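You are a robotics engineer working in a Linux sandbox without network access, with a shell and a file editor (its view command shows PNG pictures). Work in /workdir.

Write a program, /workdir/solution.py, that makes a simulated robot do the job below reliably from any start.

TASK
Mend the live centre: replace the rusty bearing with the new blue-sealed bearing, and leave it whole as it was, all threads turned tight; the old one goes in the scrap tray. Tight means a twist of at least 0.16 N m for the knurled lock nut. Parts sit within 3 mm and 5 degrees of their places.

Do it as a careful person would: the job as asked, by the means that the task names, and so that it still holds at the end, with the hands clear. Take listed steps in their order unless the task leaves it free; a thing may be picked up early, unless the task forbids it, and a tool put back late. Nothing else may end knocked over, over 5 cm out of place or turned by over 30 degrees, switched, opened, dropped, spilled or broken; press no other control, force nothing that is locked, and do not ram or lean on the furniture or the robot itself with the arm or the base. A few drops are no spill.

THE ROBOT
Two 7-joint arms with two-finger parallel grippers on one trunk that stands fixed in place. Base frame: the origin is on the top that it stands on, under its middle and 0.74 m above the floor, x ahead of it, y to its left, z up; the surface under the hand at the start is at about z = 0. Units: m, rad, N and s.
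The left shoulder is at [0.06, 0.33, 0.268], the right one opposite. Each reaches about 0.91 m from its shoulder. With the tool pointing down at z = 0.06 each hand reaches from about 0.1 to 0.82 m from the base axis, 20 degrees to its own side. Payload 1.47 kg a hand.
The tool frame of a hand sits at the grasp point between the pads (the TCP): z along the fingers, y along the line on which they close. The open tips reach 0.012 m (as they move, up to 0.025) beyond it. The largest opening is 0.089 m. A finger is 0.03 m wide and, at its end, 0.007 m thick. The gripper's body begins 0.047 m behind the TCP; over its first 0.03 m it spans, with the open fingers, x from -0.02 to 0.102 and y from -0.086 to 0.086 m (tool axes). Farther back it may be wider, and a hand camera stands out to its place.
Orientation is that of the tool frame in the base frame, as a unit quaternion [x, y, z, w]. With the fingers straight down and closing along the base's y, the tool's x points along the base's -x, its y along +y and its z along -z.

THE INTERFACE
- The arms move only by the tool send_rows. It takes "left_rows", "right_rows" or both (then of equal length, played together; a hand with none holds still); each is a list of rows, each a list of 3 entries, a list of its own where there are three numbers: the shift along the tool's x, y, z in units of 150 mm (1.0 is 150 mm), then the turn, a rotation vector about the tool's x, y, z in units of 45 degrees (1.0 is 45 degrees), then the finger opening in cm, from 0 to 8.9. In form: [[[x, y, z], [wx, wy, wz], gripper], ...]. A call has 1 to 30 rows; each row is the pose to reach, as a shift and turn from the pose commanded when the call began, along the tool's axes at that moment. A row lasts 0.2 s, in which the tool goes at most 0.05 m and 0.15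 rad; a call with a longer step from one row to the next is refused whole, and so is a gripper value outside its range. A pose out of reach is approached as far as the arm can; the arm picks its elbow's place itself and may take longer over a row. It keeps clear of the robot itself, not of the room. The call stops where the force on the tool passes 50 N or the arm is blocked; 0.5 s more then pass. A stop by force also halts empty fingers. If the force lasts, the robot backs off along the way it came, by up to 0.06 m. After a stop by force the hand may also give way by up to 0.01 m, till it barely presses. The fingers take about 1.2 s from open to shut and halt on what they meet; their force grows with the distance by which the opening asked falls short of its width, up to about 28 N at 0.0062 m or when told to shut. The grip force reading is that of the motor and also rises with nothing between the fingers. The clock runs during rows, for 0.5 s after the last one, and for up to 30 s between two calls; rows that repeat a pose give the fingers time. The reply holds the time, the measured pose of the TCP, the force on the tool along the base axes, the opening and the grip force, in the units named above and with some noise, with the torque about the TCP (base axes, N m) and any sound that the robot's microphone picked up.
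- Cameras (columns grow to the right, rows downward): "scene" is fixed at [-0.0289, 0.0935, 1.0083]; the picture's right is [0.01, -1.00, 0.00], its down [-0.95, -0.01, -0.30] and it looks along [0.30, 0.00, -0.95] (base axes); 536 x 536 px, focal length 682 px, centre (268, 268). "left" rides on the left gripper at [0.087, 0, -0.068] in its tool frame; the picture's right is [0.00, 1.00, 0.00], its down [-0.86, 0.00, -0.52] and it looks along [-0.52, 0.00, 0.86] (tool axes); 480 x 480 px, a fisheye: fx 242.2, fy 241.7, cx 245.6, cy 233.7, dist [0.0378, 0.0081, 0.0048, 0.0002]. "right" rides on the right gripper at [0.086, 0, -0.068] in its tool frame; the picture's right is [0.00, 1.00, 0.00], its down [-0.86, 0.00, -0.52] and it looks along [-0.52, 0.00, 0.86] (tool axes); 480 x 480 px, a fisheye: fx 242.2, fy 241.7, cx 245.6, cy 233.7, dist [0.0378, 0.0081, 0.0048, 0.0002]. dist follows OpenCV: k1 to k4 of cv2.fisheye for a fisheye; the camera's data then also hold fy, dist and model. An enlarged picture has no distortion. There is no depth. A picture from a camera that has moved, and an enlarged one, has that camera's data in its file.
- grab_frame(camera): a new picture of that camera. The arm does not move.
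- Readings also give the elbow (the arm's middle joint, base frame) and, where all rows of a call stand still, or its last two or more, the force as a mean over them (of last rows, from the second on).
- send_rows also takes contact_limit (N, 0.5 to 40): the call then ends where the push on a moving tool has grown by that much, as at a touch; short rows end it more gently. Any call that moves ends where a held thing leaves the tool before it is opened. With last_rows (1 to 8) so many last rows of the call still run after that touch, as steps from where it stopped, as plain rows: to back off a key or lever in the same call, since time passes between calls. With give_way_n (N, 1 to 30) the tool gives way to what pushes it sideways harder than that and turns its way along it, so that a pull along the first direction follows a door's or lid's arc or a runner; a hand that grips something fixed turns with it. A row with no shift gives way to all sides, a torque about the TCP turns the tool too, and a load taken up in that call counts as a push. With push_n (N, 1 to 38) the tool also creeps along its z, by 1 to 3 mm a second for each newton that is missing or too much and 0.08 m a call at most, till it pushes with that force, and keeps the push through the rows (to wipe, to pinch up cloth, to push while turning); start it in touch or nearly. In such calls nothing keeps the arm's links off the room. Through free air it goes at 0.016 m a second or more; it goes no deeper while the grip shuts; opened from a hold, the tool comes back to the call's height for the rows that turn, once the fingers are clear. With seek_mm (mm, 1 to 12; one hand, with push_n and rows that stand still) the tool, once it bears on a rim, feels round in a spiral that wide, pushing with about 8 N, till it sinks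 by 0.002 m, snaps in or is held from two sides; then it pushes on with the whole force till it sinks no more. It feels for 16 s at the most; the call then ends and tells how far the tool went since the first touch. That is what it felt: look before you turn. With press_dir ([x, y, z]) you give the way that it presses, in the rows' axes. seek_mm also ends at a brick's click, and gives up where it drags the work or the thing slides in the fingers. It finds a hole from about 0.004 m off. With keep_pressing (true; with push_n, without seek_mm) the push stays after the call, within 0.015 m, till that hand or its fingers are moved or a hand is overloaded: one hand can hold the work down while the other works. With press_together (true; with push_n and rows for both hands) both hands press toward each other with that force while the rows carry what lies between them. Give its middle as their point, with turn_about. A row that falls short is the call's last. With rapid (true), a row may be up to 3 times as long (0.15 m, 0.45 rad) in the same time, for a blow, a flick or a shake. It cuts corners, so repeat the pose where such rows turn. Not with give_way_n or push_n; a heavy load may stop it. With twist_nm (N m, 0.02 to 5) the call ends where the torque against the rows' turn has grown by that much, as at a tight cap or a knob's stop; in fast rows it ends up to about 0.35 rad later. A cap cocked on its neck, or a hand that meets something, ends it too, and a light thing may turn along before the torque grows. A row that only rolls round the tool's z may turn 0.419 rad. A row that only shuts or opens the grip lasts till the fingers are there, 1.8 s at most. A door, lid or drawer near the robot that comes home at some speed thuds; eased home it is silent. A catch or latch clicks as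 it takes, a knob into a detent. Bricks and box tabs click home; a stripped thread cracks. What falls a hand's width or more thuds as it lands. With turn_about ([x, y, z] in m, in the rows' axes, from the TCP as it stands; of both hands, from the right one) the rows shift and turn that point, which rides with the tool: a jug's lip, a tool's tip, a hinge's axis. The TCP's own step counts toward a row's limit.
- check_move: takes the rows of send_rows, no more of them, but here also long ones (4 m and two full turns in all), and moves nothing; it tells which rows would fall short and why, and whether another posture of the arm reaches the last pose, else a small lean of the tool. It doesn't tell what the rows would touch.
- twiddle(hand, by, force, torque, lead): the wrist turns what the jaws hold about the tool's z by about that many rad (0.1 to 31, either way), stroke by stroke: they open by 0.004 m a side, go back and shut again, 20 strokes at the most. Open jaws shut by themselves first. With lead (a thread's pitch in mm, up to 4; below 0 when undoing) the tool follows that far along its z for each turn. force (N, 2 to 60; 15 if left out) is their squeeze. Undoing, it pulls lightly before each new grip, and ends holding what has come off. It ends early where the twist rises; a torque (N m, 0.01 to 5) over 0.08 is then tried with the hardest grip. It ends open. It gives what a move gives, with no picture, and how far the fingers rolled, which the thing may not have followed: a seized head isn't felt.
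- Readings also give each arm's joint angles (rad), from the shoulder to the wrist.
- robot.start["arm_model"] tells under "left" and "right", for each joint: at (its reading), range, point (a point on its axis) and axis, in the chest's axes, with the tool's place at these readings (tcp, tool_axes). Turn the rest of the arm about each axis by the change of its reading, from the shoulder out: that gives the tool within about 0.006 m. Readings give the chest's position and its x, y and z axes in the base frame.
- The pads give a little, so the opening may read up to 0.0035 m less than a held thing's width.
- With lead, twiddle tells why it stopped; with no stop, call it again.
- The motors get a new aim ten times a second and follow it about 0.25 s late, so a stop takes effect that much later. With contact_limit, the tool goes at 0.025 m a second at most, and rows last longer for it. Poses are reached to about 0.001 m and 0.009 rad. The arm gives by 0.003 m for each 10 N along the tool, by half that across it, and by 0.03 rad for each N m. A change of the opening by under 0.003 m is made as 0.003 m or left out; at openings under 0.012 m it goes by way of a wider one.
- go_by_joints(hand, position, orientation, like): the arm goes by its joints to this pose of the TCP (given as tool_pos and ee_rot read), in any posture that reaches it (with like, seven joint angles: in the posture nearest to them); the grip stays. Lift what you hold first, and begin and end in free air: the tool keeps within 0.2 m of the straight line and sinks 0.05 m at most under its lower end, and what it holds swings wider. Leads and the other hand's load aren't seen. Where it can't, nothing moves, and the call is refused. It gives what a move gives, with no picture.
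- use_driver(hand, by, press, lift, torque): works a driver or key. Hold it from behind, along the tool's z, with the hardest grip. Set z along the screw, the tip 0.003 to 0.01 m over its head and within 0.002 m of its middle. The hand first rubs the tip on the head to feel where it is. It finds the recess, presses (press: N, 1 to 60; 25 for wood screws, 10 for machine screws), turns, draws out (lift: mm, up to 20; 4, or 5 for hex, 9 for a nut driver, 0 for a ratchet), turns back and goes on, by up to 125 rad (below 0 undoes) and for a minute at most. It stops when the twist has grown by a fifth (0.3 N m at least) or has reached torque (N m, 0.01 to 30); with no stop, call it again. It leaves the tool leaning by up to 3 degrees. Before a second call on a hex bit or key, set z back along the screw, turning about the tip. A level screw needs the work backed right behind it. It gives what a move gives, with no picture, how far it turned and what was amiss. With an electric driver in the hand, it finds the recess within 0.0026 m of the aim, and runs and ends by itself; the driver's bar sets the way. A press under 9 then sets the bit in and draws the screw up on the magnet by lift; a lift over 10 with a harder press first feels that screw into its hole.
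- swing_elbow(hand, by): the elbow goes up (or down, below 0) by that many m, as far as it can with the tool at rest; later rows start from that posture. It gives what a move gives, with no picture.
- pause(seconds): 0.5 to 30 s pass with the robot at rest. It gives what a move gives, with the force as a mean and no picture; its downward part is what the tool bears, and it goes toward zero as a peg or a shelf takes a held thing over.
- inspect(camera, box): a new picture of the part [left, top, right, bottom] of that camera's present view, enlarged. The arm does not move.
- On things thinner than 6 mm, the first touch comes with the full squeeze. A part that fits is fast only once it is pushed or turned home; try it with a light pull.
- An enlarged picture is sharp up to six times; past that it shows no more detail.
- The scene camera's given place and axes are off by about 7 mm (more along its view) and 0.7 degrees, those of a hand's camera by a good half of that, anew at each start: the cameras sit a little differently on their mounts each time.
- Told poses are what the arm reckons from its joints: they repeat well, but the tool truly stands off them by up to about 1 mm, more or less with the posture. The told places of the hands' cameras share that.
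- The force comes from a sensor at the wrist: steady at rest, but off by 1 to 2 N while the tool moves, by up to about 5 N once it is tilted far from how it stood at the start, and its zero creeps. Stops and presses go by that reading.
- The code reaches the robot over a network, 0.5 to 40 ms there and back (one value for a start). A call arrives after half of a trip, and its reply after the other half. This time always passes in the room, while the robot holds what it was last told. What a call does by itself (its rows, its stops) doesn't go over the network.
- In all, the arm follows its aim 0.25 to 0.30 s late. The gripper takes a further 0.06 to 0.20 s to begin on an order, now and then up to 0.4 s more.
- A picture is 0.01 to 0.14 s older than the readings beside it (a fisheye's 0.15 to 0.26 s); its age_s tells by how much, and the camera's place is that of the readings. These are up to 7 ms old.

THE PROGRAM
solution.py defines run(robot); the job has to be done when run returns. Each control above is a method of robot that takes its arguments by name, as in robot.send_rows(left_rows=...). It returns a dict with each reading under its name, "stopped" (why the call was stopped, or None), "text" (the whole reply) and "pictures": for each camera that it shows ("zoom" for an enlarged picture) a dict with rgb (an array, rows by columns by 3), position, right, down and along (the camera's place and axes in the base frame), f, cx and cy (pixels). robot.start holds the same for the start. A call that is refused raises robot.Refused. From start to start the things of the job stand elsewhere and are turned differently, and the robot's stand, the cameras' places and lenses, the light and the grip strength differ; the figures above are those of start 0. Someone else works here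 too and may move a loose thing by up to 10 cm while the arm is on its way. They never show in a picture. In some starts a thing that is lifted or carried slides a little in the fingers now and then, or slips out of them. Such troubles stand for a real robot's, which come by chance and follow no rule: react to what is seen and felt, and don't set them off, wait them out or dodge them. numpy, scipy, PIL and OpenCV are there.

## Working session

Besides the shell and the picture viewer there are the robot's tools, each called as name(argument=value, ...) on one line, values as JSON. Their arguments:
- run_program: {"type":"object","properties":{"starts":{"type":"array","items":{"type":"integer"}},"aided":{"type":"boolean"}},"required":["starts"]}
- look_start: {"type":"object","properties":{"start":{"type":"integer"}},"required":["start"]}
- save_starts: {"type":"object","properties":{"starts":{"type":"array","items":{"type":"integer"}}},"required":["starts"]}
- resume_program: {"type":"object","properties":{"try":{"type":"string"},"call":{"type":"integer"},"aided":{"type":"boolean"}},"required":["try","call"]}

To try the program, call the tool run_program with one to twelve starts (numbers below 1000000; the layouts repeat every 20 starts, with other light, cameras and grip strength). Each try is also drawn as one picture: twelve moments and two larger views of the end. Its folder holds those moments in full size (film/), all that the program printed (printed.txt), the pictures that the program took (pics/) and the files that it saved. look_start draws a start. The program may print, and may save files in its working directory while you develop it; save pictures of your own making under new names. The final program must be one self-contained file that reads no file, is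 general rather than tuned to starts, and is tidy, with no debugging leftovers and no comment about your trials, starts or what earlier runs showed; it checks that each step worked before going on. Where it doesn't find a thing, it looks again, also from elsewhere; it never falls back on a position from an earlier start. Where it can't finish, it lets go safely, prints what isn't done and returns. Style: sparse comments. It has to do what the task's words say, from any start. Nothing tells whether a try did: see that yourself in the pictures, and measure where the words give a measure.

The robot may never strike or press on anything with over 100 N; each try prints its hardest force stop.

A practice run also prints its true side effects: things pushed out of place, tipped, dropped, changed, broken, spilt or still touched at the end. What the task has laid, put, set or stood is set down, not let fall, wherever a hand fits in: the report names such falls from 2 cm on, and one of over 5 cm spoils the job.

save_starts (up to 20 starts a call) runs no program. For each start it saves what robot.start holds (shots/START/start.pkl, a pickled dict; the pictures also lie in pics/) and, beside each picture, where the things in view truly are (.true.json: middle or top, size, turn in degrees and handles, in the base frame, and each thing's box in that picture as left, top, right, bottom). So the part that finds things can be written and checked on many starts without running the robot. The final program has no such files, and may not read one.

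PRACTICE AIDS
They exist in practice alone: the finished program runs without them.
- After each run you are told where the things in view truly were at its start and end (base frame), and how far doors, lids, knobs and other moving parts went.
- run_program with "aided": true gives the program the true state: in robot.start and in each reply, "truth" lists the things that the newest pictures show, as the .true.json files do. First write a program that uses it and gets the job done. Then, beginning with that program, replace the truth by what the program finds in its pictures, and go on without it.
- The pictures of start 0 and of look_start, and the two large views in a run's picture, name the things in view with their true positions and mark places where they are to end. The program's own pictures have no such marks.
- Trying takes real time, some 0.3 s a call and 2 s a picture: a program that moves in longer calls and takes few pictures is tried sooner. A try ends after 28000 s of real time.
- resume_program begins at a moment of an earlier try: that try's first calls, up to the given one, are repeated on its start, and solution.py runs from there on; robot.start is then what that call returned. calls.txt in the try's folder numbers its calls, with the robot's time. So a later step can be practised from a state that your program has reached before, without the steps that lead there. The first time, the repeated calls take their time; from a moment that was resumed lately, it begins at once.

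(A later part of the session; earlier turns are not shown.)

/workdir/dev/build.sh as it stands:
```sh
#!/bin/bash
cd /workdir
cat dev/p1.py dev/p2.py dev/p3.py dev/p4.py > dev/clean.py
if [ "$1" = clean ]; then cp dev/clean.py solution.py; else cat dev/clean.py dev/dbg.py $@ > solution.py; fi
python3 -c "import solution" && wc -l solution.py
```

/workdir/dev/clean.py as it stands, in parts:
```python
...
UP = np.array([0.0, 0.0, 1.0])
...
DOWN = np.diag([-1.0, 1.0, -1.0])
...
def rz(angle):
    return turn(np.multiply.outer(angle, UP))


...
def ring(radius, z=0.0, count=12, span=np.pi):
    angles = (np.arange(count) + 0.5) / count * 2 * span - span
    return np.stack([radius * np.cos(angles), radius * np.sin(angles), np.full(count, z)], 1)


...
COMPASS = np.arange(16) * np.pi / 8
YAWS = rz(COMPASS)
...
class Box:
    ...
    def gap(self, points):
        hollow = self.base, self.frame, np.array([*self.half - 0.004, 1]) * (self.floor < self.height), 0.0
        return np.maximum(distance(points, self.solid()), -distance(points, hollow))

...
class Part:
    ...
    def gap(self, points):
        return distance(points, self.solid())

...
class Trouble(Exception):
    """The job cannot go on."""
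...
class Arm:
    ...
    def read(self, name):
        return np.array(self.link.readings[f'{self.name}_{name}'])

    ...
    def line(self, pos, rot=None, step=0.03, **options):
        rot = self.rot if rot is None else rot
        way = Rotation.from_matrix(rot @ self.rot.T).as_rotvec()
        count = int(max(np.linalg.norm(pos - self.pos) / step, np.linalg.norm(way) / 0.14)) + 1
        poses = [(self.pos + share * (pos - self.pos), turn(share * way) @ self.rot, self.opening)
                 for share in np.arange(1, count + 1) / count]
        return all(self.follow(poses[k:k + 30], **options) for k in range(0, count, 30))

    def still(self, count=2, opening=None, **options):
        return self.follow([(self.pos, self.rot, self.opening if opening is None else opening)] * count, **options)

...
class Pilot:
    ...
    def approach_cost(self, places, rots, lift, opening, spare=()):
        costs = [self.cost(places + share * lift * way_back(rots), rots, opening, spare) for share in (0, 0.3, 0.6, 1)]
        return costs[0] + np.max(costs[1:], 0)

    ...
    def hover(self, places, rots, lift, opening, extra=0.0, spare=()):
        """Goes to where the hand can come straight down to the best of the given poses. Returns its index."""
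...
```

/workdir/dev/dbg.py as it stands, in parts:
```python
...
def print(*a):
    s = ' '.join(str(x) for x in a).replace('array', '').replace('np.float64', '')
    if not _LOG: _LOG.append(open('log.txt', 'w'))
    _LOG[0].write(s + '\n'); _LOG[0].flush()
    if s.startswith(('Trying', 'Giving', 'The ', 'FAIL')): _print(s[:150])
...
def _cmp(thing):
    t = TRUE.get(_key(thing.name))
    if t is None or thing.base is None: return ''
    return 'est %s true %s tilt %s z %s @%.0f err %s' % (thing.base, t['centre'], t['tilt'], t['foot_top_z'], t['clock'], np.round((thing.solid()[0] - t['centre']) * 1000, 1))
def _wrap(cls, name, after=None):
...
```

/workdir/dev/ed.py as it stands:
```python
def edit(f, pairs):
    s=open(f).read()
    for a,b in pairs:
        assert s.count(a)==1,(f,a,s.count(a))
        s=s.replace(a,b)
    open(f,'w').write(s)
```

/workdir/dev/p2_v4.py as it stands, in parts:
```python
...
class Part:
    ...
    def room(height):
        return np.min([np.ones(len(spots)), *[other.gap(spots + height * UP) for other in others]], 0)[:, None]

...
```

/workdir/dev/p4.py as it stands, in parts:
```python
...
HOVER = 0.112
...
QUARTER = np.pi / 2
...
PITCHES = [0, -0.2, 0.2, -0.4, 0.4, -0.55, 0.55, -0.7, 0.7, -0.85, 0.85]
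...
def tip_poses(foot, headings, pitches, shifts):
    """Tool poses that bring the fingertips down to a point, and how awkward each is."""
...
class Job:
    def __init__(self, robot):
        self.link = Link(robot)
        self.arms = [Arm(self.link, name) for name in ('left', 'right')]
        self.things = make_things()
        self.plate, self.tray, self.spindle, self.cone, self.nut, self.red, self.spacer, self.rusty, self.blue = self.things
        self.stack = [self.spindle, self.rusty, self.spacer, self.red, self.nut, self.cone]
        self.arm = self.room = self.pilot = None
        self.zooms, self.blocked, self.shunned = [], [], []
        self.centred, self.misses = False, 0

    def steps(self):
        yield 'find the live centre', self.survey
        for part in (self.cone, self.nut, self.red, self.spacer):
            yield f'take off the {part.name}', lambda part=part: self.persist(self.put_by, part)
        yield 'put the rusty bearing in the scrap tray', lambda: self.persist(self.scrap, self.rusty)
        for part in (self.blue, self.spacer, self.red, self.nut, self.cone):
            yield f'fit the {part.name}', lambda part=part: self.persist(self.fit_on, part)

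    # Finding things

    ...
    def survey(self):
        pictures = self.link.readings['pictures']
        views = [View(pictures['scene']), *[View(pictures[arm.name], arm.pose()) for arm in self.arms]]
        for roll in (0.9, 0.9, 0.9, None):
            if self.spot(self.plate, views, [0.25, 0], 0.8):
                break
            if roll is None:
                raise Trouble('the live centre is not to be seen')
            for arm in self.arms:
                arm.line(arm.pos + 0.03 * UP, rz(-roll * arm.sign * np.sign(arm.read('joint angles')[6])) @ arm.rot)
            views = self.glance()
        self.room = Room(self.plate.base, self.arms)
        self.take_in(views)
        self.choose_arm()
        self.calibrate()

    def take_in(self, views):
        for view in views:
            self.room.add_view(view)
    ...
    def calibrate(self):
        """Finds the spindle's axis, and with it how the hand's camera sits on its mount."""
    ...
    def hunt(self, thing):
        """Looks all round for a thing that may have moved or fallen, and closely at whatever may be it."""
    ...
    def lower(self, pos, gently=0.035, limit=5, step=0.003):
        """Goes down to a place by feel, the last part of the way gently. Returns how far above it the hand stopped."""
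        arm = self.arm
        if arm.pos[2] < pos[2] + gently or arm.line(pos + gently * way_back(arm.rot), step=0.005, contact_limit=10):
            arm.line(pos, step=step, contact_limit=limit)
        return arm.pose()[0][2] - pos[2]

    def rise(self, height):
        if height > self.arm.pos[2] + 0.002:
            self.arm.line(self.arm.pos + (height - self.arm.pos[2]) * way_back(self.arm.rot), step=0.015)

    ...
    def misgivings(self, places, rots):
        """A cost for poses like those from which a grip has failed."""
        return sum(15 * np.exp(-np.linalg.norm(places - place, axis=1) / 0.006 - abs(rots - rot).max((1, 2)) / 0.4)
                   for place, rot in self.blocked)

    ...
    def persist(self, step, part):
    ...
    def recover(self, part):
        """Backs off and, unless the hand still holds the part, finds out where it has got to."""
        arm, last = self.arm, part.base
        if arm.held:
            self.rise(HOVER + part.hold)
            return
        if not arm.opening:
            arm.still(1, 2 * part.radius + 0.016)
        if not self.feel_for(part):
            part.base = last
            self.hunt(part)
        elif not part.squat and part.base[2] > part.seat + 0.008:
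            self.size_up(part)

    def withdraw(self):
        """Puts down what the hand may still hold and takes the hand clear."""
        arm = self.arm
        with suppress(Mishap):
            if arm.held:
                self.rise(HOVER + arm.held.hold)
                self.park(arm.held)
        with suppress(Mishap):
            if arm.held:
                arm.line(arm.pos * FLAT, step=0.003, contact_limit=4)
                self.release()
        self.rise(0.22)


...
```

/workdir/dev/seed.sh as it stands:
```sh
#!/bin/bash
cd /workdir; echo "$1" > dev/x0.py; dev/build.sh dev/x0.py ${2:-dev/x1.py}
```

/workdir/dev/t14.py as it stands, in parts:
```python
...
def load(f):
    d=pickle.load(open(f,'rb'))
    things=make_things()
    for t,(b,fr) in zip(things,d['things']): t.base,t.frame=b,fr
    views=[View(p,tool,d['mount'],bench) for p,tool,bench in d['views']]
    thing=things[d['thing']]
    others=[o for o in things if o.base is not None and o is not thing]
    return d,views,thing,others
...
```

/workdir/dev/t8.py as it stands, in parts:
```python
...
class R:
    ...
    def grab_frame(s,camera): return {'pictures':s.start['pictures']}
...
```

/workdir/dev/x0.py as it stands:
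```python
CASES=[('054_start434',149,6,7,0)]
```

```bash
cd /workdir; cat dev/x5.py; for d in runs/05[234]_start*; do echo $d $(grep -A12 -m1 ">> park cone" $d/log.txt | grep -m1 hover | cut -c1-45) $(grep -m1 -A14 ">> pull_off cone" $d/log.txt | grep -m1 hover | cut -c1-45); done
```

```text
# ======== practice only: lets parts fall on the way, to exercise the recovery
import os
_rng = np.random.default_rng(int.from_bytes(os.urandom(4), 'little'))
_ARMED, _COUNT = [False], {}
_fetch2 = Job.fetch
def _armfetch(self, part):
    _fetch2(self, part)
    _COUNT[part] = _COUNT.get(part, 0)
    _ARMED[0] = _rng.random() < PDROP.get(_key(part.name), 0.5) and _COUNT[part] < 2
Job.fetch = _armfetch
_swing = Arm.swing
def _dropswing(self, pos, rot):
    far = np.linalg.norm((pos - self.pos)[:2])
    if self.held and _ARMED[0] and far > 0.03:
        _ARMED[0] = False; _COUNT[self.held] += 1
        count = int(np.linalg.norm(pos - self.pos) / 0.025) + 1
        way = Rotation.from_matrix(rot @ self.rot.T).as_rotvec()
        way *= min(1, 0.12 * count / (np.linalg.norm(way) + 1e-9)) * _rng.uniform()
        k = _rng.integers(count + 1)
        poses = [(self.pos + min(1, (i + 1) / count) * (pos - self.pos), turn(min(1, (i + 1) / count) * way) @ self.rot, 0.0 if i < k else 2 * self.held.radius + 0.003) for i in range(min(k + 2, 30))]
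        print('The test lets the', self.held.name, 'fall at', k, 'of', count, poses[-1][0].round(3))
        self.follow(poses)
        self.still(3, 0.0)
    return _swing(self, pos, rot)
Arm.swing = _dropswing
_hunt2 = Job.hunt
def _saidhunt(self, thing):
    _hunt2(self, thing)
    t = TRUE.get(_key(thing.name))
    print('The hunt ends: %s at %s tilt %.0f true %s' % (thing.name, thing.solid()[0].round(3), np.degrees(np.arccos(min(1, thing.frame[2, 2]))), t and (t['centre'], t['tilt'])))
Job.hunt = _saidhunt
_htp = Job.hover_to_pick
def _cramped(self, part):
    place, roomy = _htp(self, part)
    return place, roomy and (part.sided or not CRAMP)
Job.hover_to_pick = _cramped
runs/052_start361 hover right [0.134 0.0628 0.162 ] strain hover right [0.2609 0.1602 0.162 ] strain
runs/052_start362 hover left [0.2393 0.7285 0.162 ] strain 0 hover left [0.2106 0.5104 0.162 ] strain 0
runs/052_start364 hover right [0.1124 0.099 0.162 ] strain hover right [0.2602 0.1602 0.162 ] strain
runs/052_start365 hover right [0.2348 0.1982 0.162 ] strain hover right [0.21 0.0098 0.162 ] strain
runs/052_start366 hover left [ 0.0938 -0.1403 0.162 ] strai hover left [0.2094 0.0104 0.162 ] strain 0
runs/052_start367 hover left [0.1377 0.6866 0.162 ] strain 0 hover left [0.2105 0.511 0.162 ] strain 0
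runs/052_start368 hover right [0.283 0.0846 0.162 ] strain hover right [ 0.2103 -0.0909 0.162 ] stra
runs/052_start372 hover right [0.3053 0.1414 0.162 ] strain hover right [ 0.2096 -0.0896 0.162 ] stra
runs/052_start373 hover left [0.3436 0.3645 0.162 ] strain 0 hover left [0.2594 0.1612 0.162 ] strain 0
runs/052_start374 hover right [ 0.306 -0.4539 0.162 ] stra hover right [ 0.1414 -0.0567 0.162 ] stra
runs/052_start378 hover left [0.355 0.3907 0.162 ] strain 0 hover left [0.2593 0.1597 0.162 ] strain 0
runs/052_start379 hover left [0.0952 0.6604 0.162 ] strain 0 hover left [0.2109 0.5096 0.162 ] strain 0
runs/053_start380 hover right [0.1132 0.0984 0.162 ] strain hover right [0.261 0.1596 0.162 ] strain
runs/053_start383 hover left [0.3758 0.0084 0.162 ] strain 0 hover left [0.2601 0.1591 0.162 ] strain 0
runs/053_start385 hover right [0.235 0.1991 0.162 ] strain hover right [0.2102 0.0108 0.162 ] strain
runs/053_start386 hover left [ 0.094 -0.1406 0.162 ] strai hover left [0.2096 0.0102 0.162 ] strain 0
runs/053_start388 hover right [0.2828 0.0854 0.162 ] strain hover right [ 0.2101 -0.0902 0.162 ] stra
runs/053_start389 hover left [0.1777 0.7585 0.162 ] strain 0 hover left [0.2104 0.5106 0.162 ] strain 2
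runs/053_start390 hover left [0.0601 0.6255 0.162 ] strain 0 hover left [0.2109 0.5098 0.162 ] strain 0
runs/053_start391 hover left [0.3894 0.4739 0.162 ] strain 0 hover left [0.2593 0.1598 0.162 ] strain 0
runs/053_start392 hover right [0.3053 0.1415 0.162 ] strain hover right [ 0.2096 -0.0895 0.162 ] stra
runs/053_start394 hover right [ 0.3059 -0.4534 0.162 ] stra hover right [ 0.1413 -0.0562 0.162 ] stra
runs/053_start395 hover left [0.2435 0.7581 0.162 ] strain 0 hover left [0.2109 0.5103 0.162 ] strain 0
runs/053_start397 hover left [0.1856 0.6973 0.162 ] strain 0 hover left [0.2104 0.5089 0.162 ] strain 0
runs/054_start401 hover right [0.1336 0.0621 0.162 ] strain hover right [0.2605 0.1595 0.162 ] strain
runs/054_start402 hover left [0.2382 0.7277 0.162 ] strain 0 hover left [0.2095 0.5095 0.162 ] strain 0
runs/054_start404 hover right [0.1118 0.0978 0.162 ] strain hover right [0.2596 0.1591 0.162 ] strain
runs/054_start405 hover right [0.2352 0.1982 0.162 ] strain hover right [0.2104 0.0098 0.162 ] strain
runs/054_start407 hover left [0.1375 0.6848 0.162 ] strain 0 hover left [0.2102 0.5092 0.162 ] strain 0
runs/054_start408 hover right [0.2834 0.086 0.162 ] strain hover right [ 0.2107 -0.0896 0.162 ] stra
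runs/054_start412 hover right [0.3059 0.1413 0.162 ] strain hover right [ 0.2102 -0.0897 0.162 ] stra
runs/054_start413 hover left [0.3433 0.3639 0.162 ] strain 0 hover left [0.2591 0.1606 0.162 ] strain 0
runs/054_start414 hover right [ 0.306 -0.4534 0.162 ] stra hover right [ 0.1414 -0.0561 0.162 ] stra
runs/054_start418 hover left [0.3443 0.3641 0.162 ] strain 0 hover left [0.2601 0.1609 0.162 ] strain 0
runs/054_start419 hover left [0.0945 0.6605 0.162 ] strain 0 hover left [0.2101 0.5098 0.162 ] strain 0
runs/054_start434 hover right [ 0.3054 -0.4547 0.162 ] stra hover right [ 0.1409 -0.0574 0.162 ] stra
```

```bash
cd /workdir; cat > /tmp/e.py <<'EOF'
exec(open('dev/ed.py').read())
edit('dev/p4.py',[
('''        self.arm = self.room = self.pilot = None
''','''        self.arm = self.room = self.pilot = self.home = None
'''),
('''        self.centred, self.misses = False, 0
''','''        self.centred, self.upset, self.misses = False, False, 0
'''),
('''            yield f'fit the {part.name}', lambda part=part: self.persist(self.fit_on, part)
''','''            yield f'fit the {part.name}', lambda part=part: self.persist(self.fit_on, part)
        yield 'leave the scrap tray in its place', self.tidy
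'''),
('''        self.calibrate()

''','''        self.calibrate()
        self.home = replace(self.tray)

'''),
('''        if not arm.opening:
            arm.still(1, 2 * part.radius + 0.016)
''','''        self.upset = True
        if not arm.opening:
            arm.still(1, 2 * part.radius + 0.016)
'''),
('''    def withdraw(self):
''','''    def tidy(self):
        """Looks whether a falling part has knocked the tray out of place, and if so puts that right."""
        tray, home = self.tray, self.home
        if not self.upset or home.base is None:
            return
        for _ in range(4):
            self.hunt(tray)
            twist = (Rotation.from_matrix(home.frame @ tray.frame.T).as_rotvec()[2] + QUARTER) % np.pi - QUARTER
            if np.linalg.norm(home.base - tray.base) < 0.03 and abs(twist) < 0.35:
                return
            self.slide_tray(home.base, rz(twist))
        raise Trouble('the scrap tray does not go back')

    def slide_tray(self, base, twist):
        """Pinches a wall of the tray, above what lies in it, and slides it along the bench."""
        arm, tray, spare = self.arm, self.tray, [self.tray, self.rusty]
        rots = np.tile(tray.frame @ YAWS[::4] @ DOWN, (2, 1, 1))
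        outward = np.repeat([-1, 1], 4)[:, None] * rots[:, :, 1]
        walls = outward * (abs(outward @ tray.frame) @ [*tray.half - 0.002, 0])[:, None] + (tray.height + 0.016) * UP
        places, ends = tray.base + walls, base + walls @ twist.T
        arm.still(1, 0.024)
        extra = self.pilot.approach_cost(ends, twist @ rots, HOVER, arm.opening, spare)
        best = self.pilot.hover(places, rots, HOVER, arm.opening, extra + self.misgivings(places, rots), spare)
        self.blocked.append((places[best], rots[best]))
        if self.lower(places[best]) < 0.003:
            arm.still(opening=0.0)
            arm.line(ends[best], twist @ rots[best], step=0.005, contact_limit=8)
            arm.still(opening=0.024)
            tray.base, tray.frame = base, twist @ tray.frame
        self.rise(places[best, 2] + HOVER)

    def withdraw(self):
''')])
EOF
python3 /tmp/e.py
cat > dev/x6.py <<'EOF'
def run(robot):
    j = Job(robot)
    _wrap(Job, 'slide_tray'); _wrap(Job, 'tidy')
    j.survey()
    j.upset = True
    try:
        if HOME is not None:
            j.home.base, j.home.frame = np.array([*HOME[:2], 0.0]), rz(np.radians(HOME[2]))
            j.tidy()
        else:
            true = replace(j.home)
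            rng = np.random.default_rng(int(1e4 * abs(robot.start['left_tool_pos'][0] + j.plate.base[1])))
            away = [j.home.base + d for d in ring(rng.uniform(0.05, 0.09), count=24) if j.room.gap((j.home.base + d + 0.01 * UP + ring(0.085))).min() > -0.012 and j.plate.gap(j.home.base + d + 0.01 * UP + ring(0.085)).min() > 0 and j.blue.gap(j.home.base + d + 0.005 * UP) > 0.085]
            j.home.base, j.home.frame = away[rng.integers(len(away))], rz(rng.uniform(-0.7, 0.7)) @ j.home.frame
            j.tidy()
            print('The test has moved the tray to', j.tray.base, 'aim', j.home.base, _cmp(j.tray))
            j.home = true
            j.tidy()
        print('The tray is back', _cmp(j.tray))
    except (Trouble, Mishap, robot.Refused) as trouble:
        print(f'Giving up: {trouble}.')
    j.withdraw()
EOF
dev/seed.sh "HOME=None" dev/x6.py
```

```text
1604 solution.py
```

run_program(starts=[454,440,442,445,448,434], aided=true)

```text
start 454: the program ran to its end; ended at 189 s after 194 calls; force stops 0; side effects: none; picture: runs/057_start454/film.png
truly, at the start (base frame, m): blue-sealed bearing middle [0.044, 0.141, 0.006], turned 24.0 degrees; cone head middle [0.141, -0.057, 0.076], turned -45.0 degrees; centre scrap top [0.354, -0.269, 0.004], turned -45.0 degrees; leaflet middle [0.355, 0.022, 0.133], turned -35.0 degrees; blue valve middle [0.481, -0.382, 0.038], turned -45.0 degrees; red valve middle [0.523, -0.424, 0.038], turned -45.0 degrees; yellow valve middle [0.566, -0.466, 0.038], turned -45.0 degrees; valve block middle [0.523, -0.424, 0.008], turned -45.0 degrees; scrap tray middle [0.354, -0.269, 0.014], turned -45.0 degrees
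truly, at the end (base frame, m): blue-sealed bearing middle [0.044, 0.141, 0.006], turned 24.0 degrees; cone head middle [0.141, -0.057, 0.076], turned -45.0 degrees; centre scrap top [0.351, -0.266, 0.004], turned -50.0 degrees; scrap tray middle [0.351, -0.266, 0.014], turned -50.0 degrees; blue valve middle [0.481, -0.382, 0.038], turned -45.0 degrees; red valve middle [0.523, -0.424, 0.038], turned -45.0 degrees; valve block middle [0.523, -0.424, 0.008], turned -45.0 degrees; leaflet middle [0.355, 0.022, 0.133], turned -35.0 degrees; yellow valve middle [0.566, -0.466, 0.038], turned -45.0 degrees
The test has moved the tray to [ 0.297  -0.2156  0.    ] aim [ 0.2915 -0.2196  0.    ] est [ 0.297  -0.2156  0.    ] true [0.296, -0.215, 0.014] tilt 
The tray is back est [ 0.3514 -0.2664  0.    ] true [0.351, -0.266, 0.014] tilt 0 z [0.0, 0.028] @189 err [ 0.4 -0.4  0. ]

start 440: the program ran to its end; ended at 183 s after 176 calls; force stops 0; side effects: none; picture: runs/057_start440/film.png
truly, at the start (base frame, m): blue-sealed bearing middle [0.338, 0.219, 0.006], turned 20.0 degrees; cone head middle [0.26, 0.16, 0.076], turned -90.0 degrees; centre scrap top [0.26, -0.14, 0.004], turned -90.0 degrees; leaflet middle [0.524, 0.22, 0.133], turned -93.0 degrees; scrap tray middle [0.26, -0.14, 0.014], turned -90.0 degrees; blue valve middle [0.27, -0.31, 0.038], turned -90.0 degrees; red valve middle [0.27, -0.37, 0.038], turned -90.0 degrees
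truly, at the end (base frame, m): blue-sealed bearing middle [0.338, 0.219, 0.006], turned 20.0 degrees; cone head middle [0.26, 0.16, 0.076], turned -90.0 degrees; centre scrap top [0.266, -0.135, 0.004], turned -90.0 degrees; scrap tray middle [0.266, -0.135, 0.014], turned -90.0 degrees; blue valve middle [0.27, -0.31, 0.038], turned -90.0 degrees; red valve middle [0.27, -0.37, 0.038], turned -90.0 degrees; valve block middle [0.27, -0.37, 0.008], turned -90.0 degrees; yellow valve middle [0.27, -0.43, 0.038], turned -90.0 degrees; leaflet middle [0.539, -0.53, 0.133], turned -90.0 degrees; leaflet middle [0.524, 0.22, 0.133], turned -93.0 degrees
The test has moved the tray to [ 0.3252 -0.0854  0.    ] aim [ 0.3247 -0.0874  0.    ] est [ 0.3252 -0.0854  0.    ] true [0.324, -0.087, 0.014] tilt 
The tray is back est [ 0.2652 -0.1343  0.    ] true [0.266, -0.135, 0.014] tilt 0 z [0.0, 0.028] @183 err [-0.8  0.7  0. ]

start 442: the program ran to its end; ended at 58 s after 57 calls; force stops 0; side effects: none; picture: runs/057_start442/film.png
truly, at the start (base frame, m): blue-sealed bearing middle [0.15, 0.621, 0.006], turned 136.0 degrees; cone head middle [0.21, 0.51, 0.076], turned -90.0 degrees; centre scrap top [0.21, 0.21, 0.004], turned -90.0 degrees; blue valve middle [0.22, 0.04, 0.038], turned -90.0 degrees; red valve middle [0.22, -0.02, 0.038], turned -90.0 degrees; yellow valve middle [0.22, -0.08, 0.038], turned -90.0 degrees; valve block middle [0.22, -0.02, 0.008], turned -90.0 degrees; leaflet middle [0.489, -0.18, 0.133], turned -90.0 degrees; scrap tray middle [0.21, 0.21, 0.014], turned -90.0 degrees
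truly, at the end (base frame, m): blue-sealed bearing middle [0.15, 0.621, 0.006], turned 136.0 degrees; cone head middle [0.21, 0.51, 0.076], turned -90.0 degrees; centre scrap top [0.21, 0.21, 0.004], turned -90.0 degrees; scrap tray middle [0.21, 0.21, 0.014], turned -90.0 degrees; blue valve middle [0.22, 0.04, 0.038], turned -90.0 degrees; leaflet middle [0.414, 0.388, 0.133], turned -100.0 degrees; red valve middle [0.22, -0.02, 0.038], turned -90.0 degrees; valve block middle [0.22, -0.02, 0.008], turned -90.0 degrees; yellow valve middle [0.22, -0.08, 0.038], turned -90.0 degrees; leaflet middle [0.489, -0.18, 0.133], turned -90.0 degrees
Giving up: the hand cannot get there.

start 445: the program ran to its end; ended at 61 s after 62 calls; force stops 0; side effects: none; picture: runs/057_start445/film.png
truly, at the start (base frame, m): blue-sealed bearing middle [0.102, 0.205, 0.006], turned 125.0 degrees; cone head middle [0.21, 0.01, 0.076], turned -90.0 degrees; centre scrap top [0.21, -0.29, 0.004], turned -90.0 degrees; leaflet middle [0.508, 0.06, 0.133], turned -85.0 degrees; scrap tray middle [0.21, -0.29, 0.014], turned -90.0 degrees
truly, at the end (base frame, m): blue-sealed bearing middle [0.102, 0.205, 0.006], turned 125.0 degrees; cone head middle [0.21, 0.01, 0.076], turned -90.0 degrees; centre scrap top [0.21, -0.29, 0.004], turned -90.0 degrees; scrap tray middle [0.21, -0.29, 0.014], turned -90.0 degrees; blue valve middle [0.22, -0.46, 0.038], turned -90.0 degrees; red valve middle [0.22, -0.52, 0.038], turned -90.0 degrees; valve block middle [0.22, -0.52, 0.008], turned -90.0 degrees; yellow valve middle [0.22, -0.58, 0.038], turned -90.0 degrees
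Giving up: the hand cannot get there.

start 448: the program ran to its end; ended at 65 s after 64 calls; force stops 0; side effects: none; picture: runs/057_start448/film.png
truly, at the start (base frame, m): blue-sealed bearing middle [0.163, 0.048, 0.006], turned -150.0 degrees; cone head middle [0.21, -0.09, 0.076], turned -90.0 degrees; centre scrap top [0.21, -0.39, 0.004], turned -90.0 degrees; leaflet middle [0.475, -0.079, 0.133], turned -106.0 degrees; scrap tray middle [0.21, -0.39, 0.014], turned -90.0 degrees; blue valve middle [0.22, -0.56, 0.038], turned -90.0 degrees
truly, at the end (base frame, m): blue-sealed bearing middle [0.163, 0.048, 0.006], turned -150.0 degrees; cone head middle [0.21, -0.09, 0.076], turned -90.0 degrees; centre scrap top [0.21, -0.39, 0.004], turned -90.0 degrees; scrap tray middle [0.21, -0.39, 0.014], turned -90.0 degrees; blue valve middle [0.22, -0.56, 0.038], turned -90.0 degrees; red valve middle [0.22, -0.62, 0.038], turned -90.0 degrees; valve block middle [0.22, -0.62, 0.008], turned -90.0 degrees; yellow valve middle [0.22, -0.68, 0.038], turned -90.0 degrees; leaflet middle [0.475, -0.079, 0.133], turned -106.0 degrees
Giving up: the hand cannot get there.

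start 434: the program ran to its end; ended at 196 s after 183 calls; force stops 0; side effects: none; picture: runs/057_start434/film.png
truly, at the start (base frame, m): blue-sealed bearing middle [0.044, 0.141, 0.006], turned 24.0 degrees; cone head middle [0.141, -0.057, 0.076], turned -45.0 degrees; centre scrap top [0.354, -0.269, 0.004], turned -45.0 degrees; leaflet middle [0.355, 0.022, 0.133], turned -35.0 degrees; red valve middle [0.523, -0.424, 0.038], turned -45.0 degrees; blue valve middle [0.481, -0.382, 0.038], turned -45.0 degrees; yellow valve middle [0.566, -0.466, 0.038], turned -45.0 degrees; valve block middle [0.523, -0.424, 0.008], turned -45.0 degrees; scrap tray middle [0.354, -0.269, 0.014], turned -45.0 degrees; leaflet middle [0.827, -0.347, 0.133], turned -45.0 degrees
truly, at the end (base frame, m): blue-sealed bearing middle [0.044, 0.141, 0.006], turned 24.0 degrees; cone head middle [0.141, -0.057, 0.076], turned -45.0 degrees; centre scrap top [0.352, -0.271, 0.004], turned -50.0 degrees; scrap tray middle [0.352, -0.271, 0.014], turned -50.0 degrees; blue valve middle [0.481, -0.382, 0.038], turned -45.0 degrees; red valve middle [0.523, -0.424, 0.038], turned -45.0 degrees; leaflet middle [0.355, 0.022, 0.133], turned -35.0 degrees; valve block middle [0.523, -0.424, 0.008], turned -45.0 degrees; yellow valve middle [0.566, -0.466, 0.038], turned -45.0 degrees
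The test has moved the tray to [ 0.2882 -0.2561  0.    ] aim [ 0.29   -0.2603  0.    ] est [ 0.2882 -0.2561  0.    ] true [0.289, -0.256, 0.014] tilt 
The tray is back est [ 0.352  -0.2703  0.    ] true [0.352, -0.271, 0.014] tilt 0 z [0.0, 0.028] @195 err [-0.   0.7  0. ]
```

```bash
cd /workdir; grep -A14 ">> slide_tray" runs/057_start454/log.txt | cut -c1-190 | head -34; for s in 442 445 448; do grep -B3 -A4 ">> slide_tray" runs/057_start$s/log.txt | cut -c1-220; done
cat > /tmp/e.py <<'EOF'
exec(open('dev/ed.py').read())
edit('dev/p4.py',[
('''        rots = np.tile(tray.frame @ YAWS[::4] @ DOWN, (2, 1, 1))
        outward = np.repeat([-1, 1], 4)[:, None] * rots[:, :, 1]
        walls = outward * (abs(outward @ tray.frame) @ [*tray.half - 0.002, 0])[:, None] + (tray.height + 0.016) * UP
        places, ends = tray.base + walls, base + walls @ twist.T
        arm.still(1, 0.024)
        extra = self.pilot.approach_cost(ends, twist @ rots, HOVER, arm.opening, spare)
''','''        poses = [tip_poses(rz(side) @ [0, half - 0.002, tray.height - 0.009], [side, side + np.pi], PITCHES, [0, -0.025, 0.025])
                 for side, half in zip(COMPASS[::4], [*tray.half[::-1]] * 2)]
        grips, rots, awkward = map(np.concatenate, zip(*poses))
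        grips, rots = grips @ tray.frame.T, tray.frame @ rots
        places, ends = tray.base + grips, base + grips @ twist.T
        arm.still(1, 0.024)
        extra = 3 * awkward + self.pilot.approach_cost(ends, twist @ rots, HOVER, arm.opening, spare)
''')])
EOF
python3 /tmp/e.py; dev/seed.sh "HOME=None" dev/x6.py
```

```text
>> slide_tray  t=67 #68
      #69 70.2 send1 p=[0.3453, -0.2771, 0.22] yaw=-120 tilt=0.2 F=[0.2, -0.1, 0.1] Tz=0.000 w=0.0240  
      #70 71.5 go_b p=[0.3945, -0.3165, 0.1561] yaw=-140 tilt=0.2 F=[0.7, 0.6, 0.2] Tz=-0.020 w=0.0240  
   hover right [ 0.3943 -0.3167  0.156 ] strain 0.00 q [ 0.065 -0.361 -0.024  2.62  -0.01   0.885  2.494]
      #72 75.2 send16 p=[0.3945, -0.3167, 0.079] yaw=-140 tilt=0.2 F=[0.1, 0.1, 0.1] Tz=0.000 w=0.0240 {'contact_limit': 10} 
      #73 78.2 send12 p=[0.3939, -0.3172, 0.0443] yaw=-140 tilt=0.1 F=[0.1, 0.0, 0.4] Tz=-0.010 w=0.0240 {'contact_limit': 5} 
      #74 79.7 send2 p=[0.3939, -0.3172, 0.0443] yaw=-140 tilt=0.1 F=[0.3, 0.0, 0.2] Tz=-0.030 w=0.0028  
      #75 83.5 send16 p=[0.3315, -0.2685, 0.0442] yaw=-141 tilt=0.1 F=[0.3, -0.3, 0.2] Tz=0.000 w=0.0028 {'contact_limit': 8} 
      #76 85.0 send2 p=[0.3315, -0.2684, 0.0442] yaw=-141 tilt=0.1 F=[0.2, -0.1, 0.5] Tz=-0.010 w=0.0240  
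      #77 87.2 send8 p=[0.3313, -0.2684, 0.156] yaw=-141 tilt=0.2 F=[0.4, 0.0, 0.4] Tz=-0.010 w=0.0240  
>> hunt scrap tray t=87 #77
      #78 88.8 go_b p=[0.2416, -0.3061, 0.2999] yaw=-120 tilt=0.2 F=[0.3, -0.1, 0.7] Tz=0.000 w=0.0240  
      #81 91.2 go_b p=[0.3414, -0.3063, 0.3005] yaw=-60 tilt=0.2 F=[0.0, 0.1, 0.1] Tz=-0.010 w=0.0240  
      #84 93.4 go_b p=[0.3918, -0.2195, 0.3003] yaw=0 tilt=0.3 F=[0.4, 0.0, 0.3] Tz=-0.020 w=0.0240  
      #87 95.5 go_b p=[0.3409, -0.1327, 0.2998] yaw=60 tilt=0.2 F=[0.0, 0.1, 0.5] Tz=-0.010 w=0.0240  
--
>> slide_tray  t=143 #149
      #150 144.6 send1 p=[0.2904, -0.2272, 0.2194] yaw=-120 tilt=0.2 F=[0.5, 0.2, 0.7] Tz=-0.010 w=0.0240  
      #151 145.9 go_b p=[0.3368, -0.264, 0.1555] yaw=-140 tilt=0.2 F=[0.1, 0.3, 0.5] Tz=0.000 w=0.0240  
   hover right [ 0.3371 -0.2643  0.156 ] strain 0.00 q [ 0.202 -0.567  0.028  2.775  0.023  0.934  2.658]
      #153 149.7 send16 p=[0.3365, -0.2642, 0.0791] yaw=-140 tilt=0.2 F=[0.4, 0.2, 0.9] Tz=0.000 w=0.0240 {'contact_limit': 10} 
      #154 152.7 send12 p=[0.3365, -0.2643, 0.0441] yaw=-140 tilt=0.3 F=[0.4, 0.3, 0.2] Tz=-0.010 w=0.0240 {'contact_limit': 5} 
      #155 154.2 send2 p=[0.3365, -0.2643, 0.044] yaw=-140 tilt=0.3 F=[0.3, 0.2, 0.4] Tz=-0.010 w=0.0028  
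      #156 157.8 send15 p=[0.3921, -0.3146, 0.0439] yaw=-140 tilt=0.3 F=[0.1, 0.1, 0.6] Tz=0.010 w=0.0028 {'contact_limit': 8} 
      #157 159.1 send2 p=[0.3922, -0.3145, 0.0438] yaw=-140 tilt=0.3 F=[0.3, 0.2, 0.3] Tz=-0.010 w=0.0240  
      #158 161.3 send8 p=[0.3918, -0.3143, 0.1559] yaw=-140 tilt=0.3 F=[0.3, 0.1, 0.5] Tz=-0.010 w=0.0240  
>> hunt scrap tray t=161 #158
      #159 162.8 go_b p=[0.3018, -0.3529, 0.3001] yaw=-120 tilt=0.3 F=[0.2, 0.1, 0.7] Tz=-0.010 w=0.0240  
      #162 165.2 go_b p=[0.4022, -0.3523, 0.3003] yaw=-60 tilt=0.2 F=[-0.1, 0.3, 0.7] Tz=0.000 w=0.0240  
      #165 167.3 go_b p=[0.452, -0.2654, 0.2999] yaw=-0 tilt=0.2 F=[0.2, 0.4, 0.8] Tz=0.000 w=0.0240  
      #168 169.4 go_b p=[0.4018, -0.1789, 0.2999] yaw=60 tilt=0.2 F=[0.6, 0.4, 0.6] Tz=-0.010 w=0.0240  
      #54 55.4 go_b p=[0.213, 0.2237, 0.2199] yaw=60 tilt=0.2 F=[-0.1, 0.0, 0.0] Tz=-0.010 w=0.0887  
   search scrap tray 4 views 0.08200609733428363 0.5s [('1.00', ([0.2076, 0.2105, 0.014 ]), ([0., 0., 1.])), ('0.64', ([0.2094, 0.1788, 0.014 ]), ([0., 0., 1.])), ('0.63', ([0.2094, 0.2429, 0.014 ]), ([0., 0., 1.])), ('0
   examine scrap tray True [0.2059 0.2124 0.014 ] est [0.2076 0.2105 0.    ] true [0.21, 0.21, 0.014] tilt 0 z [0.0, 0.028] @55 err [-2.4  0.5  0. ] [0. 0. 1.]
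>> slide_tray  t=55 #56
      #57 57.7 send1 p=[0.2128, 0.2238, 0.22] yaw=60 tilt=0.1 F=[-0.1, -0.1, 0.1] Tz=0.000 w=0.0236  
Giving up: the hand cannot get there.
      #59 58.5 go_b p=[0.215, -0.2805, 0.2199] yaw=60 tilt=0.2 F=[0.0, 0.4, -0.3] Tz=0.000 w=0.0889  
   search scrap tray 4 views 0.08200609733428363 0.5s [('1.00', ([ 0.2088, -0.29  ,  0.014 ]), ([0., 0., 1.])), ('0.64', ([ 0.2094, -0.324 ,  0.014 ]), ([0., 0., 1.])), ('0.64', ([ 0.2094, -0.2595,  0.014 ]), ([0., 0., 1
   examine scrap tray True [ 0.2082 -0.2915  0.014 ] est [ 0.2088 -0.29    0.    ] true [0.21, -0.29, 0.014] tilt 0 z [0.0, 0.028] @58 err [-1.2 -0.   0. ] [0. 0. 1.]
>> slide_tray  t=58 #61
      #62 61.0 send1 p=[0.215, -0.2805, 0.2199] yaw=60 tilt=0.2 F=[-0.1, 0.0, -0.4] Tz=0.000 w=0.0241  
Giving up: the hand cannot get there.
      #61 62.0 go_b p=[0.2034, -0.4019, 0.2197] yaw=-120 tilt=0.2 F=[0.2, 0.0, -0.3] Tz=0.000 w=0.0888  
   search scrap tray 5 views 0.08200609733428363 0.8s [('1.00', ([ 0.2098, -0.3906,  0.014 ]), ([0., 0., 1.])), ('0.65', ([ 0.2272, -0.3687,  0.014 ]), ([0., 0., 1.])), ('0.64', ([ 0.2092, -0.4227,  0.014 ]), ([0., 0., 1
   examine scrap tray True [ 0.2102 -0.3902  0.014 ] est [ 0.2098 -0.3906  0.    ] true [0.21, -0.39, 0.014] tilt 0 z [0.0, 0.028] @62 err [-0.2 -0.6  0. ] [0. 0. 1.]
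>> slide_tray  t=62 #63
      #64 65.0 send1 p=[0.2035, -0.4018, 0.2197] yaw=-120 tilt=0.2 F=[0.3, -0.1, -0.2] Tz=-0.010 w=0.0238  
Giving up: the hand cannot get there.
1605 solution.py
```

run_program(starts=[442,445,448,446,447,458,474], aided=true)

```text
start 442: the program ran to its end; ended at 179 s after 177 calls; force stops 0; side effects: none; picture: runs/058_start442/film.png
truly, at the start (base frame, m): blue-sealed bearing middle [0.15, 0.621, 0.006], turned 136.0 degrees; cone head middle [0.21, 0.51, 0.076], turned -90.0 degrees; centre scrap top [0.21, 0.21, 0.004], turned -90.0 degrees; blue valve middle [0.22, 0.04, 0.038], turned -90.0 degrees; red valve middle [0.22, -0.02, 0.038], turned -90.0 degrees; yellow valve middle [0.22, -0.08, 0.038], turned -90.0 degrees; valve block middle [0.22, -0.02, 0.008], turned -90.0 degrees; leaflet middle [0.489, -0.18, 0.133], turned -90.0 degrees; scrap tray middle [0.21, 0.21, 0.014], turned -90.0 degrees
truly, at the end (base frame, m): blue-sealed bearing middle [0.15, 0.621, 0.006], turned 136.0 degrees; cone head middle [0.21, 0.51, 0.076], turned -90.0 degrees; centre scrap top [0.208, 0.208, 0.004], turned -90.0 degrees; scrap tray middle [0.208, 0.208, 0.014], turned -90.0 degrees; blue valve middle [0.22, 0.04, 0.038], turned -90.0 degrees; leaflet middle [0.414, 0.388, 0.133], turned -100.0 degrees; red valve middle [0.22, -0.02, 0.038], turned -90.0 degrees; valve block middle [0.22, -0.02, 0.008], turned -90.0 degrees; yellow valve middle [0.22, -0.08, 0.038], turned -90.0 degrees; leaflet middle [0.489, -0.18, 0.133], turned -90.0 degrees
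The test has moved the tray to [0.2011 0.2785 0.    ] aim [0.1976 0.2773 0.    ] est [0.2011 0.2785 0.    ] true [0.199, 0.277, 0.014] tilt 0 z [0.0, 
The tray is back est [0.2078 0.2089 0.    ] true [0.208, 0.208, 0.014] tilt 0 z [0.0, 0.028] @179 err [-0.2  0.9  0. ]

start 445: the program ran to its end; ended at 173 s after 182 calls; force stops 0; side effects: none; picture: runs/058_start445/film.png
truly, at the start (base frame, m): blue-sealed bearing middle [0.102, 0.205, 0.006], turned 125.0 degrees; cone head middle [0.21, 0.01, 0.076], turned -90.0 degrees; centre scrap top [0.21, -0.29, 0.004], turned -90.0 degrees; leaflet middle [0.508, 0.06, 0.133], turned -85.0 degrees; scrap tray middle [0.21, -0.29, 0.014], turned -90.0 degrees
truly, at the end (base frame, m): blue-sealed bearing middle [0.102, 0.205, 0.006], turned 125.0 degrees; cone head middle [0.21, 0.01, 0.076], turned -90.0 degrees; centre scrap top [0.206, -0.293, 0.004], turned -90.0 degrees; scrap tray middle [0.206, -0.293, 0.014], turned -90.0 degrees; blue valve middle [0.22, -0.46, 0.038], turned -90.0 degrees; red valve middle [0.22, -0.52, 0.038], turned -90.0 degrees; valve block middle [0.22, -0.52, 0.008], turned -90.0 degrees; yellow valve middle [0.22, -0.58, 0.038], turned -90.0 degrees
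The test has moved the tray to [ 0.1797 -0.3016  0.    ] aim [ 0.1501 -0.3005  0.    ] est [ 0.1797 -0.3016  0.    ] true [0.179, -0.303, 0.014] tilt 
The tray is back est [ 0.2061 -0.2937  0.    ] true [0.206, -0.293, 0.014] tilt 0 z [0.0, 0.028] @172 err [ 0.1 -0.7  0. ]

start 448: the program ran to its end; ended at 172 s after 168 calls; force stops 0; side effects: none; picture: runs/058_start448/film.png
truly, at the start (base frame, m): blue-sealed bearing middle [0.163, 0.048, 0.006], turned -150.0 degrees; cone head middle [0.21, -0.09, 0.076], turned -90.0 degrees; centre scrap top [0.21, -0.39, 0.004], turned -90.0 degrees; leaflet middle [0.475, -0.079, 0.133], turned -106.0 degrees; scrap tray middle [0.21, -0.39, 0.014], turned -90.0 degrees; blue valve middle [0.22, -0.56, 0.038], turned -90.0 degrees
truly, at the end (base frame, m): blue-sealed bearing middle [0.163, 0.048, 0.006], turned -150.0 degrees; cone head middle [0.21, -0.09, 0.076], turned -90.0 degrees; centre scrap top [0.213, -0.389, 0.004], turned -90.0 degrees; scrap tray middle [0.213, -0.389, 0.014], turned -90.0 degrees; blue valve middle [0.22, -0.56, 0.038], turned -90.0 degrees; red valve middle [0.22, -0.62, 0.038], turned -90.0 degrees; valve block middle [0.22, -0.62, 0.008], turned -90.0 degrees; yellow valve middle [0.22, -0.68, 0.038], turned -90.0 degrees; leaflet middle [0.475, -0.079, 0.133], turned -106.0 degrees
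The test has moved the tray to [ 0.2605 -0.3245  0.    ] aim [ 0.261  -0.3241  0.    ] est [ 0.2605 -0.3245  0.    ] true [0.261, -0.323, 0.014] tilt 
The tray is back est [ 0.2138 -0.3906  0.    ] true [0.213, -0.389, 0.014] tilt 0 z [0.0, 0.028] @172 err [ 0.8 -1.6  0. ]

start 446: the program ran to its end; ended at 159 s after 136 calls; force stops 0; side effects: none; picture: runs/058_start446/film.png
truly, at the start (base frame, m): blue-sealed bearing middle [0.3, 0.215, 0.006], turned 130.0 degrees; cone head middle [0.21, 0.01, 0.076], turned -90.0 degrees; centre scrap top [0.21, -0.29, 0.004], turned -90.0 degrees; leaflet middle [0.532, 0.034, 0.133], turned -97.0 degrees; scrap tray middle [0.21, -0.29, 0.014], turned -90.0 degrees
truly, at the end (base frame, m): cone head middle [0.21, 0.01, 0.076], turned -90.0 degrees; centre scrap top [0.212, -0.29, 0.004], turned -90.0 degrees; scrap tray middle [0.212, -0.29, 0.014], turned -90.0 degrees; blue valve middle [0.22, -0.46, 0.038], turned -90.0 degrees; red valve middle [0.22, -0.52, 0.038], turned -90.0 degrees
The test has moved the tray to [ 0.1982 -0.2134  0.    ] aim [ 0.2001 -0.2135  0.    ] est [ 0.1982 -0.2134  0.    ] true [0.198, -0.215, 0.014] tilt 
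The tray is back est [ 0.213  -0.2893  0.    ] true [0.212, -0.29, 0.014] tilt 0 z [0.0, 0.028] @159 err [1.  0.7 0. ]

start 447: the program ran to its end; ended at 171 s after 175 calls; force stops 0; side effects: none; picture: runs/058_start447/film.png
truly, at the start (base frame, m): blue-sealed bearing middle [0.038, 0.796, 0.006], turned -71.0 degrees; cone head middle [0.21, 0.51, 0.076], turned -90.0 degrees; centre scrap top [0.21, 0.21, 0.004], turned -90.0 degrees; blue valve middle [0.22, 0.04, 0.038], turned -90.0 degrees; red valve middle [0.22, -0.02, 0.038], turned -90.0 degrees; leaflet middle [0.489, -0.18, 0.133], turned -90.0 degrees; yellow valve middle [0.22, -0.08, 0.038], turned -90.0 degrees; valve block middle [0.22, -0.02, 0.008], turned -90.0 degrees; leaflet middle [0.444, 0.559, 0.133], turned -98.0 degrees; scrap tray middle [0.21, 0.21, 0.014], turned -90.0 degrees
truly, at the end (base frame, m): blue-sealed bearing middle [0.038, 0.796, 0.006], turned -71.0 degrees; cone head middle [0.21, 0.51, 0.076], turned -90.0 degrees; centre scrap top [0.208, 0.213, 0.004], turned -90.0 degrees; scrap tray middle [0.208, 0.213, 0.014], turned -90.0 degrees; blue valve middle [0.22, 0.04, 0.038], turned -90.0 degrees; red valve middle [0.22, -0.02, 0.038], turned -90.0 degrees; valve block middle [0.22, -0.02, 0.008], turned -90.0 degrees; yellow valve middle [0.22, -0.08, 0.038], turned -90.0 degrees; leaflet middle [0.489, -0.18, 0.133], turned -90.0 degrees; leaflet middle [0.444, 0.559, 0.133], turned -98.0 degrees
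The test has moved the tray to [0.176  0.1689 0.    ] aim [0.1755 0.1699 0.    ] est [0.176  0.1689 0.    ] true [0.175, 0.169, 0.014] tilt 0 z [0.0, 
The tray is back est [0.2088 0.2135 0.    ] true [0.208, 0.213, 0.014] tilt 0 z [0.0, 0.028] @170 err [0.8 0.5 0. ]

start 458: the program ran to its end; ended at 175 s after 170 calls; force stops 0; side effects: none; picture: runs/058_start458/film.png
truly, at the start (base frame, m): blue-sealed bearing middle [0.23, 0.402, 0.006], turned 118.0 degrees; cone head middle [0.26, 0.16, 0.076], turned -90.0 degrees; centre scrap top [0.26, -0.14, 0.004], turned -90.0 degrees; leaflet middle [0.516, 0.045, 0.133], turned -89.0 degrees; scrap tray middle [0.26, -0.14, 0.014], turned -90.0 degrees
truly, at the end (base frame, m): blue-sealed bearing middle [0.23, 0.402, 0.006], turned 118.0 degrees; cone head middle [0.26, 0.16, 0.076], turned -90.0 degrees; centre scrap top [0.263, -0.131, 0.004], turned -90.0 degrees; scrap tray middle [0.263, -0.131, 0.014], turned -90.0 degrees; blue valve middle [0.27, -0.31, 0.038], turned -90.0 degrees; red valve middle [0.27, -0.37, 0.038], turned -90.0 degrees; leaflet middle [0.516, 0.045, 0.133], turned -89.0 degrees; valve block middle [0.27, -0.37, 0.008], turned -90.0 degrees; yellow valve middle [0.27, -0.43, 0.038], turned -90.0 degrees
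The test has moved the tray to [ 0.2542 -0.1887  0.    ] aim [ 0.2552 -0.1892  0.    ] est [ 0.2542 -0.1887  0.    ] true [0.255, -0.19, 0.014] tilt 0
The tray is back est [ 0.2621 -0.1286  0.    ] true [0.263, -0.131, 0.014] tilt 0 z [0.0, 0.028] @175 err [-0.9  2.4  0. ]

start 474: the program ran to its end; ended at 173 s after 174 calls; force stops 0; side effects: none; picture: runs/058_start474/film.png
truly, at the start (base frame, m): blue-sealed bearing middle [0.044, 0.141, 0.006], turned 24.0 degrees; cone head middle [0.141, -0.057, 0.076], turned -45.0 degrees; centre scrap top [0.354, -0.269, 0.004], turned -45.0 degrees; leaflet middle [0.355, 0.022, 0.133], turned -35.0 degrees; scrap tray middle [0.354, -0.269, 0.014], turned -45.0 degrees; blue valve middle [0.481, -0.382, 0.038], turned -45.0 degrees; red valve middle [0.523, -0.424, 0.038], turned -45.0 degrees; valve block middle [0.523, -0.424, 0.008], turned -45.0 degrees; yellow valve middle [0.566, -0.466, 0.038], turned -45.0 degrees
truly, at the end (base frame, m): blue-sealed bearing middle [0.044, 0.141, 0.006], turned 24.0 degrees; cone head middle [0.141, -0.057, 0.076], turned -45.0 degrees; centre scrap top [0.357, -0.264, 0.004], turned -50.0 degrees; scrap tray middle [0.357, -0.264, 0.014], turned -50.0 degrees; blue valve middle [0.481, -0.382, 0.038], turned -45.0 degrees; red valve middle [0.523, -0.424, 0.038], turned -45.0 degrees; leaflet middle [0.355, 0.022, 0.133], turned -35.0 degrees; valve block middle [0.523, -0.424, 0.008], turned -45.0 degrees; yellow valve middle [0.566, -0.466, 0.038], turned -45.0 degrees
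The test has moved the tray to [ 0.3358 -0.3076  0.    ] aim [ 0.3374 -0.3121  0.    ] est [ 0.3358 -0.3076  0.    ] true [0.335, -0.309, 0.014] tilt 
The tray is back est [ 0.3563 -0.265   0.    ] true [0.357, -0.264, 0.014] tilt 0 z [0.0, 0.028] @172 err [-0.7 -1.   0. ]
```

save_starts(starts=[454])

```text
shots/454: start.pkl, pics/000_scene.true.json, pics/000_right.true.json, pics/000_left.true.json
```

```bash
cd /workdir; cat > /tmp/e.py <<'EOF'
exec(open('dev/ed.py').read())
edit('dev/p4.py',[
('''        poses = [tip_poses(rz(side) @ [0, half - 0.002, tray.height - 0.009], [side, side + np.pi], PITCHES, [0, -0.025, 0.025])
                 for side, half in zip(COMPASS[::4], [*tray.half[::-1]] * 2)]
''','''        walls = [(side, rz(side) @ [0, half - 0.002, tray.height - 0.009])
                 for side, half in zip(COMPASS[::4], [*tray.half[::-1]] * 2)]
        poses = [tip_poses(wall, [side, side + np.pi], PITCHES, [0, -0.025, 0.025]) for side, wall in walls]
''')])
EOF
python3 /tmp/e.py
cat > dev/x7.py <<'EOF'
def run(robot):
    first = pickle.load(open('/workdir/shots/454/start.pkl', 'rb'))
    class Shim:
        start = dict(first, **robot.start)
        def __getattr__(s, k): return getattr(robot, k)
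    j = Job(Shim())
    _wrap(Job, 'slide_tray'); _wrap(Job, 'tidy')
    j.link.readings['pictures'] = {c: robot.grab_frame(camera=c)['pictures'][c] for c in ('scene', 'left', 'right')}
    j.survey()
    j.upset = True
    j.home.base, j.home.frame = np.array([0.354, -0.269, 0.0]), rz(np.radians(-45))
    j.tray.base, j.tray.frame = j.home.base.copy(), j.home.frame.copy()
    try:
        j.tidy()
        print('The tray is back', _cmp(j.tray))
    except (Trouble, Mishap, robot.Refused) as trouble:
        print(f'Giving up: {trouble}.')
    j.withdraw()
EOF
dev/seed.sh "HOME=None" dev/x7.py; tail -2 runs/056_start454/calls.txt
```

```text
1602 solution.py
417 774.3 s send_rows
418 775.0 s send_rows
```

resume_program(try="056_start454", call=418, aided=true)

```text
start 454: the program ran to its end; ended at 899 s after 117 calls; force stops 0; side effects: none; picture: runs/060_start454/film.png
truly, at the start (base frame, m): blue-sealed bearing middle [0.044, 0.141, 0.006], turned 24.0 degrees; cone head middle [0.141, -0.057, 0.076], turned -45.0 degrees; centre scrap top [0.354, -0.269, 0.004], turned -45.0 degrees; leaflet middle [0.355, 0.022, 0.133], turned -35.0 degrees; blue valve middle [0.481, -0.382, 0.038], turned -45.0 degrees; red valve middle [0.523, -0.424, 0.038], turned -45.0 degrees; yellow valve middle [0.566, -0.466, 0.038], turned -45.0 degrees; valve block middle [0.523, -0.424, 0.008], turned -45.0 degrees; scrap tray middle [0.354, -0.269, 0.014], turned -45.0 degrees
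truly, at the end (base frame, m): blue-sealed bearing middle [0.142, -0.057, 0.042], turned -21.0 degrees; brass spacer middle [0.142, -0.056, 0.057], turned 45.0 degrees; red-sealed bearing middle [0.141, -0.056, 0.072], turned 0.0 degrees; cone head middle [0.427, -0.368, 0.026], turned -59.0 degrees; knurled lock nut middle [0.141, -0.057, 0.084], turned -74.0 degrees; rusty bearing middle [0.383, -0.266, 0.01], turned 175.0 degrees; centre scrap top [0.353, -0.271, 0.004], turned -45.0 degrees; scrap tray middle [0.353, -0.271, 0.014], turned -45.0 degrees; blue valve middle [0.483, -0.383, 0.038], turned -45.0 degrees; red valve middle [0.525, -0.425, 0.038], turned -45.0 degrees; valve block middle [0.525, -0.425, 0.008], turned -45.0 degrees; leaflet middle [0.357, 0.029, 0.133], turned -33.0 degrees; yellow valve middle [0.567, -0.467, 0.038], turned -45.0 degrees
The tray is back est [ 0.353  -0.2678  0.    ] true [0.353, -0.271, 0.014] tilt 0 z [0.0, 0.028] @898 err [-0.   3.2  0. ]
```

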